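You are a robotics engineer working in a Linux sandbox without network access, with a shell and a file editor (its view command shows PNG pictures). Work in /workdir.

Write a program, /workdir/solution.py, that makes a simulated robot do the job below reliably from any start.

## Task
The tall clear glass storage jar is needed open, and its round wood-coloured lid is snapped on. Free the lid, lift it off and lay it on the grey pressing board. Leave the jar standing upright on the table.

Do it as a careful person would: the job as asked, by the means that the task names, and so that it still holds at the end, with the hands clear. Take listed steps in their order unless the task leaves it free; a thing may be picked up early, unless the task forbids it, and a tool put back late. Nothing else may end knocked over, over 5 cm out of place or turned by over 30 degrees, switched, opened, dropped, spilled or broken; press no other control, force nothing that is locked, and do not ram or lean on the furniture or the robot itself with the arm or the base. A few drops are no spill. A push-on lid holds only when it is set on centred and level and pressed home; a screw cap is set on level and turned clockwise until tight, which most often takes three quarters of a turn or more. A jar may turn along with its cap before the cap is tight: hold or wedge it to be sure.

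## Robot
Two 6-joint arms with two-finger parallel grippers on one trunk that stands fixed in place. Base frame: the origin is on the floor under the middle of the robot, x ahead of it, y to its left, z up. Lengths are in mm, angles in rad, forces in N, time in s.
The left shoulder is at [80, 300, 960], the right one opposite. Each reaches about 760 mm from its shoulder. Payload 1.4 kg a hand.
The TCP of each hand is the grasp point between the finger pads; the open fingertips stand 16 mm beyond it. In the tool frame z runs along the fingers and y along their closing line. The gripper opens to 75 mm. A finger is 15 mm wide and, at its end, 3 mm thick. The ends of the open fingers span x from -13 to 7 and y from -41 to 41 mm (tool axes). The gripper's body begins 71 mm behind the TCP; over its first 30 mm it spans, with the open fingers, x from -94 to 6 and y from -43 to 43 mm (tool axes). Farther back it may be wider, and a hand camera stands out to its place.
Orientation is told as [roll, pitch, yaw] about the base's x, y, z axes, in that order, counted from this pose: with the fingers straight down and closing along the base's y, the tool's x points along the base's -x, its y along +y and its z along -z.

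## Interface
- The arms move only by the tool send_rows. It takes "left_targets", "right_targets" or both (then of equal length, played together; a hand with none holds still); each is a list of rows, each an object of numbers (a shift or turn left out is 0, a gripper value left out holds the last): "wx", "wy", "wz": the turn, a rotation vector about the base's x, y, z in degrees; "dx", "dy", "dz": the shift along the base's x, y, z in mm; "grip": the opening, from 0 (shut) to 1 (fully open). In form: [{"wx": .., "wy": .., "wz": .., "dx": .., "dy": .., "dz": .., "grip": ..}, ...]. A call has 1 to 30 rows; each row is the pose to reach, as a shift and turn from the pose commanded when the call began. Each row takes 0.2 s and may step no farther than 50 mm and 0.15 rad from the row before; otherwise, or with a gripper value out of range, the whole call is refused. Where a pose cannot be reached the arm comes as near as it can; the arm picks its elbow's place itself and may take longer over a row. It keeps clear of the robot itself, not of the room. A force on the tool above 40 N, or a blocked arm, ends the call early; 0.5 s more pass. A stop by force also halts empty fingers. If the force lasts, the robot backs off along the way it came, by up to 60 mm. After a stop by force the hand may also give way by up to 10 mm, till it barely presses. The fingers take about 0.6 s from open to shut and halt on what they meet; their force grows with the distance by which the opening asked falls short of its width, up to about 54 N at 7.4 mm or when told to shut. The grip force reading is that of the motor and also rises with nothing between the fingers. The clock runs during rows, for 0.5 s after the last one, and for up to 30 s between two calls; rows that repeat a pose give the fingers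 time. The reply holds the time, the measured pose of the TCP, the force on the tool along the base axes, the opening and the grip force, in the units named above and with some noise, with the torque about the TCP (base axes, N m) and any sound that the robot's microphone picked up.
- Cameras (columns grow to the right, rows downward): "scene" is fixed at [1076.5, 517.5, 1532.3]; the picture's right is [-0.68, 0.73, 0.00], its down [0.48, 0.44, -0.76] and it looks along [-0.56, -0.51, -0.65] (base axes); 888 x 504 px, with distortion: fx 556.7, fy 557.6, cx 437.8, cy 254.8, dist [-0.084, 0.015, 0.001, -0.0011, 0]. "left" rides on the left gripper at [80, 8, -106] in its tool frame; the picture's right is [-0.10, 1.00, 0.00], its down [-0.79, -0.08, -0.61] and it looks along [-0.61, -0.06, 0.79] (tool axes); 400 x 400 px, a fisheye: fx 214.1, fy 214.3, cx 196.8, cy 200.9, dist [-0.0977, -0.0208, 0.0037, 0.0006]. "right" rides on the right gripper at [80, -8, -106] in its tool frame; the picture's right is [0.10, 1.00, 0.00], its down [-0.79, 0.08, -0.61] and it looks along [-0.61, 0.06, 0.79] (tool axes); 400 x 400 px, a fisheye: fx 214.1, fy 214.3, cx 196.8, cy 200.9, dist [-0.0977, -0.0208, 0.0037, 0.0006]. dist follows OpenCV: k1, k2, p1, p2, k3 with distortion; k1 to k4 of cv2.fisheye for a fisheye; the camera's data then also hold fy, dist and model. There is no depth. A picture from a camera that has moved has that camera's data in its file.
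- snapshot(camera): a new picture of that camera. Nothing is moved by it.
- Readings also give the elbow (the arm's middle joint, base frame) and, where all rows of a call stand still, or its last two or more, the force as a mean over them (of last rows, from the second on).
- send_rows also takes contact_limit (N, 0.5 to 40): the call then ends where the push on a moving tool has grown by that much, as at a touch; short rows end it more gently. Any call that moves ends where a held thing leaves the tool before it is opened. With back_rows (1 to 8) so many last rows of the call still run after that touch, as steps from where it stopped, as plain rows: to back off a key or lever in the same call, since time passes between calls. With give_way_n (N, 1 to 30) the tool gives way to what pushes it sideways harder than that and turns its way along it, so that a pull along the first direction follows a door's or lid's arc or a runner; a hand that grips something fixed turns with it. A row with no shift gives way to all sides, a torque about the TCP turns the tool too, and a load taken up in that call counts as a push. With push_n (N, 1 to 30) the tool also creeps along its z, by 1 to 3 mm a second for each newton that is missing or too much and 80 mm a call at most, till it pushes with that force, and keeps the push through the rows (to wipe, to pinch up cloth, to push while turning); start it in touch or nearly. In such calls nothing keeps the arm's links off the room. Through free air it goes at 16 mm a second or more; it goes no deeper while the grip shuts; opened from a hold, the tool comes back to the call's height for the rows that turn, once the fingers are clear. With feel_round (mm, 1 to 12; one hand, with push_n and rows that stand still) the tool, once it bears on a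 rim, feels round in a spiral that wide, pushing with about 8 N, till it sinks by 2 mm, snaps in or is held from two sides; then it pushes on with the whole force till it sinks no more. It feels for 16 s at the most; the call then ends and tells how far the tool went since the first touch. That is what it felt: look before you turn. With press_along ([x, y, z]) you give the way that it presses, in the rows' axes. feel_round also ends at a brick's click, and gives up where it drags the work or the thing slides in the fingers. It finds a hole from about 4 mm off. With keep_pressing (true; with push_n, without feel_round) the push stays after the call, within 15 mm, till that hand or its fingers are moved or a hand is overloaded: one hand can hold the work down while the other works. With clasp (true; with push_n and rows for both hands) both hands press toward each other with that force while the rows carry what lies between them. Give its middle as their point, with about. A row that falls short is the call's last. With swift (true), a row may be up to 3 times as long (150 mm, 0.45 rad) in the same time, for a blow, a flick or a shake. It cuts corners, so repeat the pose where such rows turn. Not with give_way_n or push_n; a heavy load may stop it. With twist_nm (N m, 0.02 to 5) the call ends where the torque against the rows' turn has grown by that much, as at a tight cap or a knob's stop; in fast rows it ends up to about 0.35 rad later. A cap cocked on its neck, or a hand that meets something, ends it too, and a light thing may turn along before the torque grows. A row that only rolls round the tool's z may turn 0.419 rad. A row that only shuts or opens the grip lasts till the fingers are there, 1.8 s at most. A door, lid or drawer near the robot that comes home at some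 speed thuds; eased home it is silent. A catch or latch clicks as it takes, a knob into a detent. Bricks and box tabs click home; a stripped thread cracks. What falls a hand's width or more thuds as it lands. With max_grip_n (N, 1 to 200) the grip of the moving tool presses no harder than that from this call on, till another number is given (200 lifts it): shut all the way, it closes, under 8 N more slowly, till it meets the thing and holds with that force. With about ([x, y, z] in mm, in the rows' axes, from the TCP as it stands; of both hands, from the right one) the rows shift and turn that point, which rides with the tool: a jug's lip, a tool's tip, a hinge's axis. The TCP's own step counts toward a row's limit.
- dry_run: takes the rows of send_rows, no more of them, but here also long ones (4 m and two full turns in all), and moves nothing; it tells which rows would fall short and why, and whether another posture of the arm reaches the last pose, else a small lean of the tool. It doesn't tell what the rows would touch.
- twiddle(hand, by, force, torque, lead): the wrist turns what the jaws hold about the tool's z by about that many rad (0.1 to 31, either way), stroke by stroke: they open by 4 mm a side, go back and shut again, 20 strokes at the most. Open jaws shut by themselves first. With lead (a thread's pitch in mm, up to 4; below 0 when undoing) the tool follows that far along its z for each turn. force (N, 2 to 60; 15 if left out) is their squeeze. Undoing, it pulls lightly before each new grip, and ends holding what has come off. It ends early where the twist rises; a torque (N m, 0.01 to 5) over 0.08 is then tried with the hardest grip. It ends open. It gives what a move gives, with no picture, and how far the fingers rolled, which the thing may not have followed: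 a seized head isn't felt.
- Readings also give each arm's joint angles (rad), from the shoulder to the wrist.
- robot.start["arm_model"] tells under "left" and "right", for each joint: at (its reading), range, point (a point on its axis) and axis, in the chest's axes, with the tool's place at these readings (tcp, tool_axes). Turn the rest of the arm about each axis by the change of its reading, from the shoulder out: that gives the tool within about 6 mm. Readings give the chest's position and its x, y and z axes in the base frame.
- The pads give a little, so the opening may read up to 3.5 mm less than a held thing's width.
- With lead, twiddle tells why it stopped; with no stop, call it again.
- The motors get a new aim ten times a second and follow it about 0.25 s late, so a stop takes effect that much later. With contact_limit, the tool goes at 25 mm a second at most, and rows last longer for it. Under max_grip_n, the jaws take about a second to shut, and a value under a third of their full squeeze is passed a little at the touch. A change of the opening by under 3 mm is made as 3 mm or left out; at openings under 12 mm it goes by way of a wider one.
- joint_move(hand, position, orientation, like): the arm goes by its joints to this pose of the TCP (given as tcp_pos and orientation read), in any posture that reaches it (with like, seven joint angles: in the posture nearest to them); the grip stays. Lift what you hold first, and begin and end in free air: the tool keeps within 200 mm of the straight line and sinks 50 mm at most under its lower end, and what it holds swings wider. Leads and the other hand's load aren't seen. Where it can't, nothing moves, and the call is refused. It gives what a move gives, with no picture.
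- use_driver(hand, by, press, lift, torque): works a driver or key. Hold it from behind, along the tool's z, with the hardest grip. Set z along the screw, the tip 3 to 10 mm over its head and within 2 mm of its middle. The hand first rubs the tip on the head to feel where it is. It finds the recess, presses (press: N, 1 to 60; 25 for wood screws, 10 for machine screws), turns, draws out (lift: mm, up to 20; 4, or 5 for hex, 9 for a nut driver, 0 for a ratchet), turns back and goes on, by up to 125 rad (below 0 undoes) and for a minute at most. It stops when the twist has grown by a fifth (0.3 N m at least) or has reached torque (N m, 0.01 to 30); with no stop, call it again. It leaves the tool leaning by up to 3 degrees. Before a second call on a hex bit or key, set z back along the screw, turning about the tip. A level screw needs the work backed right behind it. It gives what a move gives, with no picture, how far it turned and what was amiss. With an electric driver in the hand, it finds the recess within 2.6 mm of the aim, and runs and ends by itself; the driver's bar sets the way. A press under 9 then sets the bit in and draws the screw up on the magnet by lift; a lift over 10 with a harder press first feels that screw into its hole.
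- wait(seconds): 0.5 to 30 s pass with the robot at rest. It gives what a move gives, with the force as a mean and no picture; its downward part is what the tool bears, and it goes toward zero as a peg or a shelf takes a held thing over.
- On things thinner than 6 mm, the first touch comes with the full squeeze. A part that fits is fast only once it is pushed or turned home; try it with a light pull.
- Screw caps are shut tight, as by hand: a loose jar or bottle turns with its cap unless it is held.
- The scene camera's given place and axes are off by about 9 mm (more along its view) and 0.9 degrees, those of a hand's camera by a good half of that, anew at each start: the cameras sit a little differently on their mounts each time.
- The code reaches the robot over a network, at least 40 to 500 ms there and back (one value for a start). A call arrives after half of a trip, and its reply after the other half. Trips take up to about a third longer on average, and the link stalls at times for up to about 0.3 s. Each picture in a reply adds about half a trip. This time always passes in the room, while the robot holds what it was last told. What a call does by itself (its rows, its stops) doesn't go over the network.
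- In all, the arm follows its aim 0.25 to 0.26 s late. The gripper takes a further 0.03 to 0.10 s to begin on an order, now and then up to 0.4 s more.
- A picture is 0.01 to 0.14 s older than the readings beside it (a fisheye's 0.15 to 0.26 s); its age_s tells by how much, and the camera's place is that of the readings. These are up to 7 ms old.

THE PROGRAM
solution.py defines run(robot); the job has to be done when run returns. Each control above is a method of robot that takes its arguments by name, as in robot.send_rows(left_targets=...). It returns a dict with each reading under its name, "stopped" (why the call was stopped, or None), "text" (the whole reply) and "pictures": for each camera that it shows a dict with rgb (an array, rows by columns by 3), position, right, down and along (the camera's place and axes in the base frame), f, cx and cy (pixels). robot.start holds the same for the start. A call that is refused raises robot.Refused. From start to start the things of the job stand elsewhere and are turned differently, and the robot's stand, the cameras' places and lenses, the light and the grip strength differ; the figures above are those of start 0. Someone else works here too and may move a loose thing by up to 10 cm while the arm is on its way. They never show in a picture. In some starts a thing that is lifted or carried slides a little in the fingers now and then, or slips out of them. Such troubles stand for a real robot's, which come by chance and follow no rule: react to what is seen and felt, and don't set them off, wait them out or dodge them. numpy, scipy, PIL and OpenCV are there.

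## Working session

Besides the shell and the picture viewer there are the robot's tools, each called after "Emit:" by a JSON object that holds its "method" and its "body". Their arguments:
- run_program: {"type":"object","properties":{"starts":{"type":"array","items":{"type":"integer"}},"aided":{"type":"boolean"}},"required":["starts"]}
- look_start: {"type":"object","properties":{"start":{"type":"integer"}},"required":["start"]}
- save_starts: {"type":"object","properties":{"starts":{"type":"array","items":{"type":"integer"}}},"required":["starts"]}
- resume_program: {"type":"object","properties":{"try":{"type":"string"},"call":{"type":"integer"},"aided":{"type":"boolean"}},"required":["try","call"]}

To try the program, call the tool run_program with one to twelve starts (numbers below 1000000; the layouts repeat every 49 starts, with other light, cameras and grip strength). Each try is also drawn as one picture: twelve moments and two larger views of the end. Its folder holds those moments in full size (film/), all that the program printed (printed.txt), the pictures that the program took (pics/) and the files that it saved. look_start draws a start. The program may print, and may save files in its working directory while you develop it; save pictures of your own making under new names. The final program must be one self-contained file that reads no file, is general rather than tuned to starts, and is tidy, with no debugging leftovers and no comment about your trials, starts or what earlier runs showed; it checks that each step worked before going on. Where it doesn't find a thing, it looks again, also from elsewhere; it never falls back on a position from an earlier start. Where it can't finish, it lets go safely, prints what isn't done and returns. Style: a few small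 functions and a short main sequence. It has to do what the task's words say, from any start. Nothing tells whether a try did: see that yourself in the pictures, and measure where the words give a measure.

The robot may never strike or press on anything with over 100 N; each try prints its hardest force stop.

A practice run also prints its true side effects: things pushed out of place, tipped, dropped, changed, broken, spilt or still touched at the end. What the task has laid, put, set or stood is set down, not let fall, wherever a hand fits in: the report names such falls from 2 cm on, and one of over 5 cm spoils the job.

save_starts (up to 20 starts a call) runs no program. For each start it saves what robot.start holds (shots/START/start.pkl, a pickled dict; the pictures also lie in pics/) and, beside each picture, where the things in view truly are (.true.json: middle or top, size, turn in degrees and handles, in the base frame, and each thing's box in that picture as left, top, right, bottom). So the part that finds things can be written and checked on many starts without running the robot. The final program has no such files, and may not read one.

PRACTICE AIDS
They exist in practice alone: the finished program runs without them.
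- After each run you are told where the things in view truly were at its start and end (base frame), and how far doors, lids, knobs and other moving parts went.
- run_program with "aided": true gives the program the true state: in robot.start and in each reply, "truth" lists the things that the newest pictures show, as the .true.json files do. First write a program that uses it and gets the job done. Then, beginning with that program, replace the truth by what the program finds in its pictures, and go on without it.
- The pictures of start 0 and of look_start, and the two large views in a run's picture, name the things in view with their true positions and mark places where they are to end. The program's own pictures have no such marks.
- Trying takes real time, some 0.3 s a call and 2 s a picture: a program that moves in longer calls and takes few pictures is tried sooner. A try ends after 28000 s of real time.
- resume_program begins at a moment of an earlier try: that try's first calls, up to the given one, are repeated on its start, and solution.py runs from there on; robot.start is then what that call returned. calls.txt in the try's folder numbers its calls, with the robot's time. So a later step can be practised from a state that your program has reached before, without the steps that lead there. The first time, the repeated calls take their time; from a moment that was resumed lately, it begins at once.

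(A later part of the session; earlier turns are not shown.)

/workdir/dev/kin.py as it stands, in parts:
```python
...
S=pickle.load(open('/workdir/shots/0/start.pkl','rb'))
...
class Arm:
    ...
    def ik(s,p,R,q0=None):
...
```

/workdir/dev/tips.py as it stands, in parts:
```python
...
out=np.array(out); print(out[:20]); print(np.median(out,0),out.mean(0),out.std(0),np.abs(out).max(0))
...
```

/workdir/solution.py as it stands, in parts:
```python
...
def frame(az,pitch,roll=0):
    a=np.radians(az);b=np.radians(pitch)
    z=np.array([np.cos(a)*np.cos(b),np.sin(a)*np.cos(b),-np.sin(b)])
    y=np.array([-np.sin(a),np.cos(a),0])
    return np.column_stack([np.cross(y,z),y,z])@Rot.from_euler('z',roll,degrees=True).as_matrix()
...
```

View /workdir/dev/m0.png

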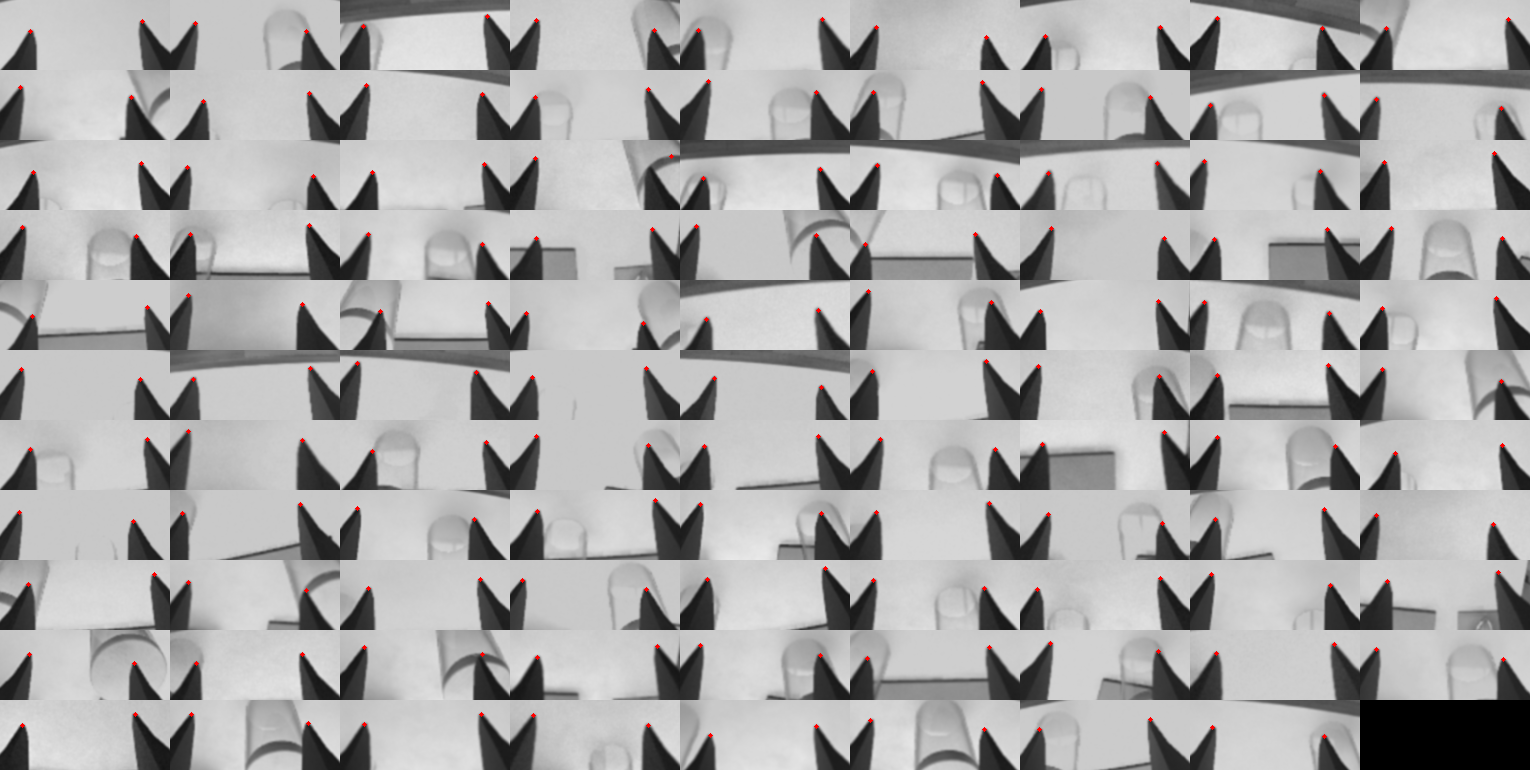

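View /workdir/dev/m1.png

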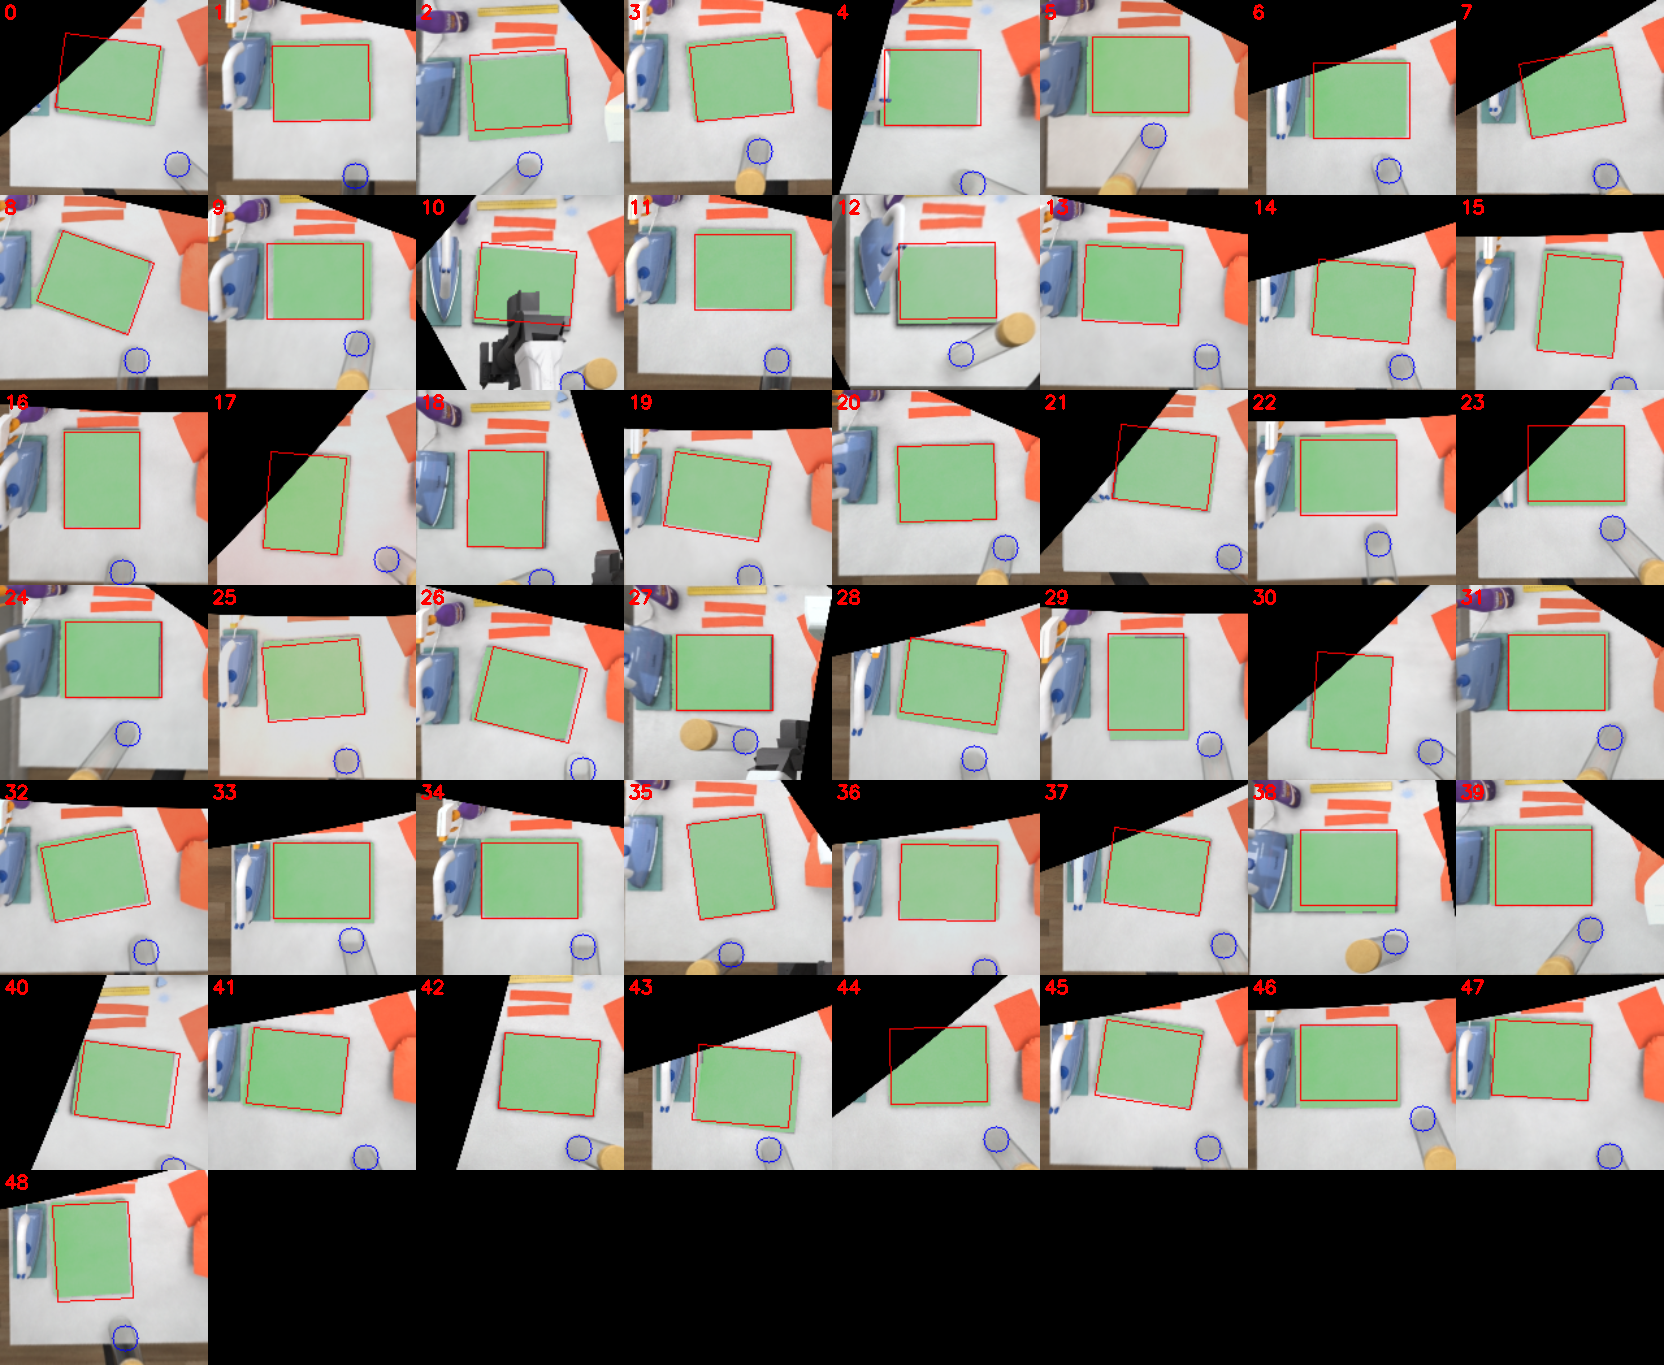

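```bash
cd /workdir; cat > /tmp/k.py <<'E'
import sys; sys.path.insert(0,'dev')
from kin import *
import json
np.set_printoptions(precision=2,suppress=True,linewidth=170)
m=S['arm_model']['left']
for k in m: print(k,m[k])
A=Arm('left')
def att(a,p,r): return Rot.from_euler('ZYZ',[a,90+p,r],degrees=True).as_matrix()
def hd(a): return np.array([np.cos(np.radians(a)),np.sin(np.radians(a)),0])
J=[]
for i in range(49):
    t={x['name']:x for x in json.load(open(f'shots/{i}/pics/000_scene.true.json'))['things']}; J.append(t['lid']['centre'])
J=np.array(J); print(J[:,:2].tolist())
q0=np.array([-.7,1.,1.,0,0,1.5])
for pitch in (0,5,12):
  for off in (0,15,25,35):
    bad=[];mg=[]
    for i,j in enumerate(J):
        az=np.degrees(np.arctan2(j[1]-300,j[0]-60))+off
        for d in (150,78):
            p=np.r_[j[:2],927]-d*hd(az)
            q,e=A.ik(p+[0,0,90],att(az,45,45)); q,e=A.ik(p,att(az,pitch,90),q)
            mg.append(np.minimum(q-A.rng[:,0],A.rng[:,1]-q))
            if e>2: bad.append((i,d,round(e)))
    print(pitch,off,bad,np.min(mg,0))
E
python3 /tmp/k.py
```

```text
at [0.00401, 0.07976, 0.0, 1.56032, 1.49906, 1.56469, -0.00419]
range [[-2.58309, 3.01942], [-1.53589, 2.05949], [0.0, 0.0], [0.03491, 3.05433], [-1.53589, 1.53589], [0.03491, 3.10669], [-2.05949, 2.05949]]
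point [[60.0, 300.0, -40.9], [80.0, 299.9, 0.0], [80.0, 299.9, 0.0], [101.0, 299.8, 263.2], [349.6, 298.8, 306.1], [389.3, 298.7, 232.2], [349.9, 298.6, 196.8]]
axis [[0.0, 0.0, -1.0], [0.0041, 1.0, 0.0], [0.0, 0.0, 0.0], [0.0041, 1.0, 0.0], [0.0041, 1.0, 0.0], [1.0, -0.0041, 0.0024], [-0.0024, 0.0062, 1.0]]
slides [False, False, False, False, False, False, False]
tcp [306.2, 298.1, 65.7]
tool_axes [[-1.0, 0.0082, -0.0024], [0.0082, 0.9999, -0.0062], [0.0024, -0.0062, -1.0]]
[[469.0, -134.0], [421.0, -18.0], [469.0, 110.0], [517.0, 28.0], [392.0, 7.0], [575.0, 111.0], [441.0, 7.0], [424.0, -30.0], [460.0, 24.0], [526.0, -25.0], [371.0, -51.0], [462.0, -39.0], [485.0, 51.0], [477.0, -92.0], [437.0, -43.0], [351.0, -100.0], [396.0, 78.0], [448.0, -139.0], [362.0, 67.0], [379.0, 66.0], [490.0, -116.0], [458.0, -180.0], [507.0, 46.0], [568.0, -51.0], [525.0, 58.0], [421.0, 15.0], [388.0, -94.0], [498.0, 81.0], [433.0, 2.0], [488.0, -101.0], [456.0, -155.0], [511.0, -45.0], [435.0, -14.0], [483.0, -1.0], [456.0, -91.0], [429.0, 137.0], [363.0, -37.0], [460.0, -156.0], [476.0, -19.0], [520.0, 30.0], [341.0, -120.0], [395.0, -59.0], [433.0, -78.0], [427.0, -10.0], [465.0, -83.0], [430.0, -100.0], [547.0, -122.0], [401.0, -41.0], [450.0, 69.0]]
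0 0 [(0, 150, 39), (1, 150, 170), (1, 78, 90), (2, 150, 217), (2, 78, 136), (3, 150, 122), (3, 78, 31), (4, 150, 245), (4, 78, 150), (5, 150, 97), (5, 78, 14), (6, 150, 171), (6, 78, 91), (7, 150, 162), (7, 78, 77), (8, 150, 166), (8, 78, 84), (9, 150, 71), (10, 150, 184), (10, 78, 108), (11, 150, 131), (11, 78, 37), (12, 150, 161), (12, 78, 75), (13, 150, 66), (14, 150, 153), (14, 78, 55), (15, 150, 160), (15, 78, 73), (16, 150, 181), (16, 78, 177), (17, 150, 50), (18, 150, 140), (18, 78, 211), (19, 150, 167), (19, 78, 185), (20, 150, 37), (21, 150, 12), (22, 150, 152), (22, 78, 50), (23, 150, 17), (24, 150, 134), (24, 78, 39), (25, 150, 198), (25, 78, 121), (26, 150, 152), (26, 78, 51), (27, 150, 163), (27, 78, 79), (28, 150, 174), (28, 78, 95), (29, 150, 49), (30, 150, 32), (31, 150, 71), (32, 150, 164), (32, 78, 80), (33, 150, 143), (33, 78, 44), (34, 150, 86), (34, 78, 7), (35, 150, 182), (35, 78, 176), (36, 150, 211), (36, 78, 133), (37, 150, 28), (38, 150, 134), (38, 78, 39), (39, 150, 119), (39, 78, 29), (40, 150, 155), (40, 78, 60), (41, 150, 162), (41, 78, 77), (42, 150, 123), (42, 78, 32), (43, 150, 171), (43, 78, 91), (44, 150, 85), (44, 78, 6), (45, 150, 102), (45, 78, 18), (47, 150, 169), (47, 78, 89), (48, 150, 211), (48, 78, 132)] [1.77 0.   0.   0.   0.94 0.49]
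0 15 [(1, 150, 89), (1, 78, 39), (2, 150, 116), (2, 78, 66), (3, 150, 46), (4, 150, 123), (4, 78, 74), (5, 150, 33), (6, 150, 90), (6, 78, 40), (7, 150, 80), (7, 78, 31), (8, 150, 85), (8, 78, 35), (9, 150, 18), (10, 150, 100), (10, 78, 50), (11, 150, 51), (11, 78, 3), (12, 150, 79), (12, 78, 30), (13, 150, 15), (14, 150, 65), (14, 78, 16), (15, 150, 77), (15, 78, 28), (16, 150, 131), (16, 78, 114), (17, 150, 5), (18, 150, 133), (18, 78, 132), (19, 150, 132), (19, 78, 122), (22, 150, 61), (22, 78, 12), (24, 150, 53), (24, 78, 4), (25, 150, 108), (25, 78, 58), (26, 150, 62), (26, 78, 13), (27, 150, 82), (27, 78, 32), (28, 150, 92), (28, 78, 42), (29, 150, 4), (31, 150, 18), (32, 150, 82), (32, 78, 32), (33, 150, 57), (33, 78, 8), (34, 150, 27), (35, 150, 131), (35, 78, 114), (36, 150, 114), (36, 78, 64), (38, 150, 53), (38, 78, 4), (39, 150, 45), (40, 150, 68), (40, 78, 19), (41, 150, 81), (41, 78, 31), (42, 150, 47), (43, 150, 90), (43, 78, 40), (44, 150, 26), (45, 150, 36), (47, 150, 88), (47, 78, 38), (48, 150, 114), (48, 78, 64)] [1.39 1.22 0.   0.   0.3  0.49]
0 25 [(1, 150, 34), (1, 78, 7), (2, 150, 50), (2, 78, 27), (3, 150, 5), (4, 150, 54), (4, 78, 33), (6, 150, 34), (6, 78, 8), (7, 150, 28), (8, 150, 31), (8, 78, 4), (10, 150, 40), (10, 78, 15), (11, 150, 8), (12, 150, 27), (14, 150, 18), (15, 150, 26), (16, 150, 67), (16, 78, 59), (18, 150, 62), (18, 78, 73), (19, 150, 67), (19, 78, 64), (22, 150, 15), (24, 150, 9), (25, 150, 45), (25, 78, 21), (26, 150, 16), (27, 150, 29), (28, 150, 36), (28, 78, 10), (32, 150, 29), (32, 78, 2), (33, 150, 12), (35, 150, 67), (35, 78, 59), (36, 150, 49), (36, 78, 26), (38, 150, 9), (39, 150, 4), (40, 150, 20), (41, 150, 28), (42, 150, 5), (43, 150, 34), (43, 78, 8), (47, 150, 33), (47, 78, 7), (48, 150, 49), (48, 78, 26)] [1.37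 1.15 0.12 0.   0.1  0.49]
0 35 [(2, 150, 8), (4, 150, 11), (16, 150, 10), (16, 78, 22), (18, 150, 17), (18, 78, 32), (19, 150, 6), (19, 78, 25), (21, 78, 454), (25, 150, 5), (35, 150, 10), (35, 78, 22), (36, 150, 8), (48, 150, 8)] [1.36 0.   0.   0.   0.   0.49]
5 0 [(1, 150, 79), (1, 78, 16), (2, 150, 91), (2, 78, 46), (3, 150, 37), (4, 150, 97), (4, 78, 55), (5, 150, 20), (6, 150, 79), (6, 78, 16), (7, 150, 78), (7, 78, 7), (8, 150, 79), (8, 78, 11), (9, 150, 2), (10, 150, 82), (10, 78, 27), (11, 150, 43), (12, 150, 78), (12, 78, 6), (14, 150, 61), (15, 150, 79), (15, 78, 4), (16, 150, 160), (16, 78, 80), (18, 150, 118), (18, 78, 89), (19, 150, 146), (19, 78, 83), (22, 150, 56), (24, 150, 45), (25, 150, 86), (25, 78, 37), (26, 150, 58), (27, 150, 78), (27, 78, 8), (28, 150, 80), (28, 78, 19), (31, 150, 3), (32, 150, 78), (32, 78, 9), (33, 150, 50), (34, 150, 13), (35, 150, 161), (35, 78, 80), (36, 150, 89), (36, 78, 44), (38, 150, 45), (39, 150, 35), (40, 150, 66), (41, 150, 78), (41, 78, 7), (42, 150, 38), (43, 150, 79), (43, 78, 17), (44, 150, 12), (45, 150, 24), (47, 150, 79), (47, 78, 15), (48, 150, 89), (48, 78, 44)] [1.77 0.   0.   0.   0.95 0.5 ]
5 15 [(1, 150, 10), (2, 150, 23), (4, 150, 26), (4, 78, 2), (6, 150, 10), (7, 150, 4), (8, 150, 7), (10, 150, 16), (12, 150, 4), (15, 150, 3), (16, 150, 22), (16, 78, 27), (18, 150, 25), (18, 78, 40), (19, 150, 20), (19, 78, 32), (25, 150, 20), (27, 150, 5), (28, 150, 11), (32, 150, 6), (35, 150, 22), (35, 78, 27), (36, 150, 22), (41, 150, 5), (43, 150, 10), (47, 150, 9), (48, 150, 22)] [1.41 1.28 0.   0.   0.33 0.54]
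5 25 [] [1.37 1.21 0.16 0.07 0.13 0.57]
5 35 [(21, 78, 433)] [1.36 0.   0.   0.   0.05 0.61]
12 0 [(1, 150, 2), (2, 150, 55), (4, 150, 70), (6, 150, 3), (10, 150, 23), (16, 150, 130), (16, 78, 13), (18, 150, 96), (18, 78, 50), (19, 150, 124), (19, 78, 25), (25, 150, 39), (28, 150, 9), (35, 150, 130), (35, 78, 12), (36, 150, 51), (43, 150, 3), (48, 150, 51)] [1.79 0.   0.   0.17 0.98 0.51]
12 15 [(18, 150, 9), (19, 150, 3)] [1.43 1.32 0.   0.35 0.39 0.6 ]
12 25 [] [1.39 1.28 0.25 0.55 0.23 0.68]
12 35 [(21, 78, 412)] [1.37 0.   0.   0.   0.17 0.78]
```

```bash
cd /workdir; cat > dev/main.py <<'E'
"""Open the glass jar and lay its lid on the pressing board.

The lid is wider than a gripper. Both hands clasp its side, pull it free and set it back on
the rim so that it overhangs; the left hand then takes it by its faces and lays it down.
Lengths are in mm, angles in degrees.
"""
import cv2
import numpy as np
from scipy.optimize import least_squares
from scipy.spatial import ConvexHull
from scipy.spatial.transform import Rotation

HANDS = ("left", "right")
UP = np.array([0.0, 0.0, 1.0])
TABLE_Z, BOARD_Z, RIM_Z = 750.0, 761.0, 914.0
LID_RADIUS, FLANGE, PLUG = 50.0, 15.5, 10.0
TIP = np.array([6.5, 0.0, 15.0])                  # between the fingertips, tool frame
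SHOULDER = np.array([60.0, 300.0, 960.0])         # of the left arm
STIFFNESS = np.array([80, 80, 80, 80, 10, 10, 10]) * 1e3    # of the joints, N mm / rad
CLASP_HEADING = {"left": -70, "right": 70}
CLASP_PITCH, CLASP_DEPTH, SQUEEZE = 32, 33.0, 7.0
OVERHANG, PINCH_DEPTH, PINCH_PITCH, LAY_PITCH = 36.0, 23.0, 12, 30


class Unfinished(Exception):
    """Tells why the job cannot go on."""


def heading(angle):
    return np.array([np.cos(np.radians(angle)), np.sin(np.radians(angle)), 0.0])


def bearing(point):
    return np.degrees(np.arctan2(point[1] - SHOULDER[1], point[0] - SHOULDER[0]))


def tips_at(point, angle, pitch, roll=0):
    """The pose with the fingertips at a point, heading that way and dipped by pitch."""
    turn = Rotation.from_euler("ZYZ", [angle, 90 + pitch, roll], degrees=True)
    return point - turn.apply(TIP), turn


# ---------------------------------------------------------------- pictures

def project(pic, points):
    """The pixels at which a picture shows points of the base frame."""
    axes = np.array([pic["right"], pic["down"], pic["along"]])
    x, y, z = axes @ (np.atleast_2d(points) - pic["position"]).T
    k = pic["dist"]
    if pic["model"] == "fisheye":
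        r = np.hypot(x, y) + 1e-9
        angle = np.arctan2(r, z)
        scale = angle * np.polyval([*k[::-1], 1], angle ** 2) / r
    else:
        scale = np.polyval([k[4], k[1], k[0], 1], np.minimum((x * x + y * y) / (z * z), 2)) / z
    return np.c_[pic["f"] * x * scale + pic["cx"], pic["fy"] * y * scale + pic["cy"]]


def balanced(pic):
    """The picture's colours, scaled so that the white table top is 1."""
    rgb = cv2.GaussianBlur(pic["rgb"].astype(np.float32), (0, 0), 0.8)
    light = rgb.min(2)
    return rgb / np.median(rgb[light >= np.percentile(light, 80)], axis=0)


def outside(pixels, shape):
    """How far each pixel lies outside the convex hull of a shape."""
    sides = ConvexHull(shape).equations
    return (pixels @ sides[:, :2].T + sides[:, 2]).max(1)


def fit_lid(pic, outline, level):
    """The middle and tilt of a flange with that outline, and the misfit."""
    flange = [LID_RADIUS * heading(a) + side * FLANGE / 2 * UP for a in range(0, 360, 9) for side in (-1, 1)]
    edge = outline[outside(outline, outline) > -2]

    def misfit(x):
        shape = project(pic, x[:3] + Rotation.from_rotvec([*x[3:], 0]).apply(flange))
        return np.r_[outside(edge, shape) + 0.5, (2000 if level else 15) * x[3:]]

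    (u, v), radius = cv2.minEnclosingCircle(outline.astype(np.float32))
    ray = np.array([u - pic["cx"], v - pic["cy"], pic["f"]]) @ [pic["right"], pic["down"], pic["along"]]
    fit = least_squares(misfit, [*(pic["position"] + ray * LID_RADIUS / radius), 0, 0],
                        loss="soft_l1", f_scale=0.7, x_scale=[1, 1, 1, 0.02, 0.02], max_nfev=40)
    return fit.x[:3], Rotation.from_rotvec([*fit.x[3:], 0]), np.abs(fit.fun).mean() / radius


def find_lid(pic, level=True):
    """The middle and tilt of the lid's flange, or None."""
    r, g, b = balanced(pic).transpose(2, 0, 1)
    wood = np.minimum(g - b - 0.6 * (r - g), 3 * (r - g) + 0.5 * (g - b)) > np.minimum(0.095 * (r + 0.1), 0.075)
    wood = cv2.morphologyEx(wood.astype(np.uint8), cv2.MORPH_OPEN, np.ones((5, 5)))
    outlines = cv2.findContours(wood, cv2.RETR_EXTERNAL, cv2.CHAIN_APPROX_NONE)[0]
    fits = [fit_lid(pic, o[:, 0].astype(float), level) for o in outlines if cv2.contourArea(o) > 300]
    fits = [f for f in fits if f[2] < 0.05 and np.all(np.abs(f[0] - [600, 50, 860]) < [400, 450, 170])]
    return min(fits, key=lambda f: f[2])[:2] if fits else None


def find_board(pic):
    """Points on the grey board and their distances from its edge."""
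    cell = 5.0
    grid = np.mgrid[350:1100:cell, -300:600:cell, BOARD_Z:BOARD_Z + 1][..., 0].transpose(1, 2, 0)
    pixels = project(pic, grid.reshape(-1, 3)).astype(np.float32).reshape(*grid.shape[:2], 2)
    top = cv2.remap(balanced(pic), pixels, None, cv2.INTER_LINEAR)
    grey = (np.abs(top.mean(2) - 0.66) < 0.12) & (np.ptp(top, axis=2) < 0.07)
    grey = cv2.morphologyEx(grey.astype(np.uint8), cv2.MORPH_OPEN, np.ones((11, 11)))
    outlines = cv2.findContours(grey, cv2.RETR_EXTERNAL, cv2.CHAIN_APPROX_SIMPLE)[0]
    board = np.zeros_like(grey)
    if outlines:
        cv2.fillConvexPoly(board, cv2.convexHull(max(outlines, key=cv2.contourArea)), 1)
    return grid[board > 0], cell * cv2.distanceTransform(board, cv2.DIST_L2, 5)[board > 0]


def find_fingertip(grey, pixel):
    """The end of the dark finger that rises toward that pixel."""
    u, v = pixel.round().astype(int) - 22
    window = grey[v:v + 52, u:u + 45]
    dark = window < (np.percentile(window[-10:], 10) + np.median(window[:10])) / 2
    labels = cv2.connectedComponents(dark.astype(np.uint8))[1]
    rows, columns = np.nonzero(labels == np.bincount(labels[-1][dark[-1]], minlength=1).argmax())
    return u + columns[rows <= rows.min() + 1].mean(), v + rows.min()


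# ---------------------------------------------------------------- the robot

class Arms:
    """Moves by the readings and looks with corrected hand cameras."""

    def __init__(self, robot):
        self.robot, self.reading, self.popped = robot, robot.start, False
        self.lean = {hand: Rotation.identity() for hand in HANDS}   # from the read to the true attitude
        self.mount = {hand: np.zeros(3) for hand in HANDS}          # camera's offset, tool frame

    def pose(self, hand):
        turn = Rotation.from_euler("xyz", self.reading[hand + "_orientation"]) * Rotation.from_euler("y", np.pi)
        return np.array(self.reading[hand + "_tcp_pos"], float), self.lean[hand] * turn

    def point(self, hand, local=TIP):
        position, turn = self.pose(hand)
        return position + turn.apply(local)

    def shift(self, moves, speed=200, grip=None):
        """Add a shift, or a shift and a rotation vector, to each hand's command."""
        moves = {hand: np.r_[move, 0, 0, 0][:6] for hand, move in moves.items()}
        count = max(max(np.linalg.norm(m[:3]) * 5 / speed, np.linalg.norm(m[3:]) / 7) for m in moves.values())
        shares = [*np.linspace(0, 1, min(int(count), 28) + 2)[1:], 1]
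        extra = {} if grip is None else {"grip": grip}
        self.reading = self.robot.send_rows(**{
            hand + "_targets": [dict(zip(("dx", "dy", "dz", "wx", "wy", "wz"), (move * s).tolist()), **extra) for s in shares]
            for hand, move in moves.items()})
        self.popped |= "heard: pop" in self.reading["text"]

    def go(self, goals, speed=200, tries=1, grip=None):
        """Move to poses, again while the soft joints leave a hand short of its own."""
        for attempt in range(tries):
            moves = {hand: np.r_[position - self.pose(hand)[0], (turn * self.pose(hand)[1].inv()).as_rotvec(degrees=True)]
                     for hand, (position, turn) in goals.items()}
            if attempt and max(np.linalg.norm(m[:3]) for m in moves.values()) < 2:
                break
            self.shift(moves, speed, grip)

    def give(self, hand, force):
        """The change of command with which a hand's fingertips push with that force."""
        model = self.robot.start["arm_model"][hand]
        turn, origin, axes, points = Rotation.identity(), np.array(self.reading["chest position"]), [], []
        for angle, at, point, axis in zip(self.reading[hand + "_joint angles"], model["at"], model["point"], model["axis"]):
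            axes.append(turn.apply(axis))
            points.append(origin + turn.apply(point))
            turn = turn * Rotation.from_rotvec(np.multiply(axis, angle - at))
            origin = points[-1] - turn.apply(point)
        bend = np.cross(axes, self.point(hand) - points) @ force / STIFFNESS
        return np.r_[bend @ np.cross(axes, self.pose(hand)[0] - points), np.degrees(bend @ axes)]

    def look(self, camera):
        pic = dict(self.robot.snapshot(camera=camera)["pictures"][camera])
        if camera in HANDS:
            position, turn = self.pose(camera)
            pic.update({axis: self.lean[camera].apply(pic[axis]) for axis in ("right", "down", "along")})
            pic["position"] = position + self.lean[camera].apply(pic["position"] - position) + turn.apply(self.mount[camera])
        return pic

    def calibrate(self, hand):
        """Find where a hand's camera sits, from its view of the open fingertips."""
        pic, turn = self.look(hand), self.pose(hand)[1]
        grey = np.maximum(balanced(pic), balanced(self.robot.start["pictures"][hand])).max(2)
        tips = np.array([self.point(hand, TIP + [0, side * 39.5, 0]) for side in (-1, 1)])
        seen = [find_fingertip(grey, pixel) for pixel in project(pic, tips)]
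        self.mount[hand] += least_squares(lambda x: (project(pic, tips - turn.apply(x)) - seen).ravel(), np.zeros(3)).x


# ---------------------------------------------------------------- steps

def park(arms):
    """Lift both hands and draw them back, clear of the table and of the scene camera's view."""
    arms.shift({hand: max(1030 - arms.pose(hand)[0][2], 0) * UP for hand in HANDS})
    arms.go({hand: tips_at(np.array([290, side * 300, 1030]), 0, 70) for hand, side in zip(HANDS, (1, -1))}, grip=1)


def line_up(arms, lids, pose_for, stations):
    """Steer hands by their cameras through stations (distance, height) before the lid.

    The first station lies above the lid and also levels the hands. Returns where each
    hand sees the lid, or None if it was lost or was moved.
    """
    for number, station in enumerate(stations):
        for _ in range(4):
            arms.go({hand: pose_for(hand, lids[hand], *station) for hand in lids}, speed=100 if number else 200, tries=3 if number else 1)
            seen = {hand: find_lid(arms.look(hand), level=number > 0) for hand in lids}
            if None in seen.values():
                return None
            for hand, (middle, tilt) in seen.items():
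                position = arms.pose(hand)[0]
                arms.lean[hand] = tilt.inv() * arms.lean[hand]
                seen[hand] = position + tilt.inv().apply(middle - position)
            change = np.array([seen[hand] - lids[hand] for hand in lids])
            lids = seen
            if number and np.abs(change).max() > 25:
                return None
            if np.all(np.abs(change) < ([8, 8, 3] if number else 15)):
                break
    return lids


def clasp_pose(hand, lid, distance, height):
    angle = CLASP_HEADING[hand]
    return tips_at(lid - (CLASP_DEPTH + distance) * heading(angle) + height * UP, angle, CLASP_PITCH)


def carry(arms, origin, offset, tries=3):
    """Move the clasping hands together until they stand that far from origin."""
    for _ in range(tries):
        rest = origin + offset - np.mean([arms.point(hand) for hand in HANDS], axis=0)
        if np.linalg.norm(rest) > 2:
            arms.shift({hand: rest for hand in HANDS}, speed=25)


def free_lid(arms, lid, angle):
    lids = line_up(arms, dict.fromkeys(HANDS, lid), clasp_pose, [(50, 85), (40, 0), (18, 0)])
    if not lids:
        raise Unfinished("lost")
    arms.go({hand: clasp_pose(hand, lids[hand], 0, 0) for hand in HANDS}, speed=25, tries=2)
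    arms.look("left"), arms.look("right")
    squeeze = {hand: arms.give(hand, [0, np.sign(CLASP_HEADING[hand]) * SQUEEZE, 0]) for hand in HANDS}
    arms.shift(squeeze, speed=25)
    arms.look("left"), arms.look("right")
    origin = np.mean([arms.point(hand) for hand in HANDS], axis=0)
    for _ in range(12):
        arms.shift({hand: 5 * UP for hand in HANDS}, speed=25)
        if arms.popped:
            break
    carry(arms, origin, (PLUG + 8) * UP)
    arms.look("left"), arms.look("right")
    carry(arms, origin, (PLUG + 8) * UP - OVERHANG * heading(angle))
    carry(arms, origin, (PLUG - 3) * UP - OVERHANG * heading(angle))
    arms.look("left"), arms.look("right")
    arms.shift({hand: -squeeze[hand] for hand in HANDS}, speed=25)
    arms.shift({hand: -35 * heading(CLASP_HEADING[hand]) for hand in HANDS}, speed=50)
    arms.look("left"), arms.look("right")
    arms.shift({hand: 100 * UP for hand in HANDS})


def run(robot):
    arms = Arms(robot)
    park(arms)
    for hand in HANDS:
        arms.calibrate(hand)
    lid = find_lid(arms.look("scene"))[0]
    lid[2] = RIM_Z + FLANGE / 2
    free_lid(arms, lid, bearing(lid) + 25)
    park(arms)
    arms.look("scene")
E
cat > dev/spy.py <<'E'


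# ======================= development wrapper =======================
import pickle as _pickle, sys as _sys, traceback as _tb
np.set_printoptions(precision=1, suppress=True, linewidth=200)
_run = run
class _Spy:
    def __init__(s, robot):
        s.r = robot; s.start = robot.start; s.Refused = robot.Refused; s.log = [dict(robot.start)]; s.out = open('trace.txt', 'w'); s.n = 0
    def say(s, *a): print(*a, file=s.out); s.out.flush()
    def __getattr__(s, name):
        def call(**kw):
            rep = getattr(s.r, name)(**kw); s.n += 1
            st = [f.name + ':' + str(f.lineno) for f in _tb.extract_stack()[:-1] if f.filename == _tb.extract_stack()[-1].filename and f.name not in ('run', 'shift', 'look')]
            s.log.append(dict(rep, call=name, kw=kw, stack=st))
            line = '%3d %s ' % (s.n, '>'.join(x.split(':')[0] for x in st))
            if name == 'snapshot':
                line += 'SNAP ' + kw['camera'] + ' ' + ' '.join('%s%s t%s' % (t['name'][:3], np.array(t['centre']), t['tilt']) for t in rep.get('truth') or [] if t['name'] in ('lid', 'glass storage jar'))
            elif 'clock' in rep:
                line += 't%.0f' % rep['clock']
                for h in HANDS:
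                    if h + '_targets' in kw:
                        r = kw[h + '_targets'][-1]
                        line += ' | %s d%s p%s F%s w%.0f' % (h[0], np.array([r.get(k, 0) for k in ('dx', 'dy', 'dz')]), np.array(rep[h + '_tcp_pos']), np.array(rep[h + '_force']).round().astype(int), rep[h + '_gripper_width'])
                if rep['stopped']: line += ' STOPPED ' + str(rep['stopped'])
                for l in rep['text'].split('\n'):
                    if not l.startswith(('clock', 'left_', 'right_', 'chest')): line += ' !! ' + l
            s.say(line)
            return rep
        return call
_find = find_lid
def run(robot):
    global find_lid
    spy = _Spy(robot)
    def find_lid(pic, *a, **k):
        r = _find(pic, *a, **k); spy.log[-1]['used'] = {q: v for q, v in pic.items() if q != 'rgb'}; spy.log[-1]['fit'] = r
        spy.say('        lid', None if r is None else (r[0], r[1].as_rotvec(degrees=True)[:2]))
        return r
    try:
        _run(spy)
    except Exception:
        print(_tb.format_exc()[-600:])
    _pickle.dump(spy.log, open('log.pkl', 'wb'))
E
cat dev/main.py dev/spy.py > solution.py; python3 -c "import solution"
```

```text
(no output)
```

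Emit:
{"method": "run_program", "body": {"starts": [6], "aided": true}}

```text
start 6: the program ran to its end; ended at 81 s after 73 calls; force stops 0; side effects: none; picture: runs/008_start6/film.png
truly, at the start (base frame, mm): glass storage jar middle [441.0, 7.0, 832.0], turned 56.0 degrees; pressing board top [710.0, 110.0, 761.0], turned -90.0 degrees; lid middle [441.0, 7.0, 917.0], turned 56.0 degrees
truly, at the end (base frame, mm): glass storage jar middle [445.0, 10.0, 832.0], turned 53.0 degrees; pressing board top [710.0, 110.0, 761.0], turned -90.0 degrees; lid middle [445.0, 10.0, 917.0], turned 53.0 degrees
truly, parts that move: iron heat dial turns from 0 (shut) to 270 (open) degrees: 0 at the start, 0 to 0 on the way, 0 at the end
```

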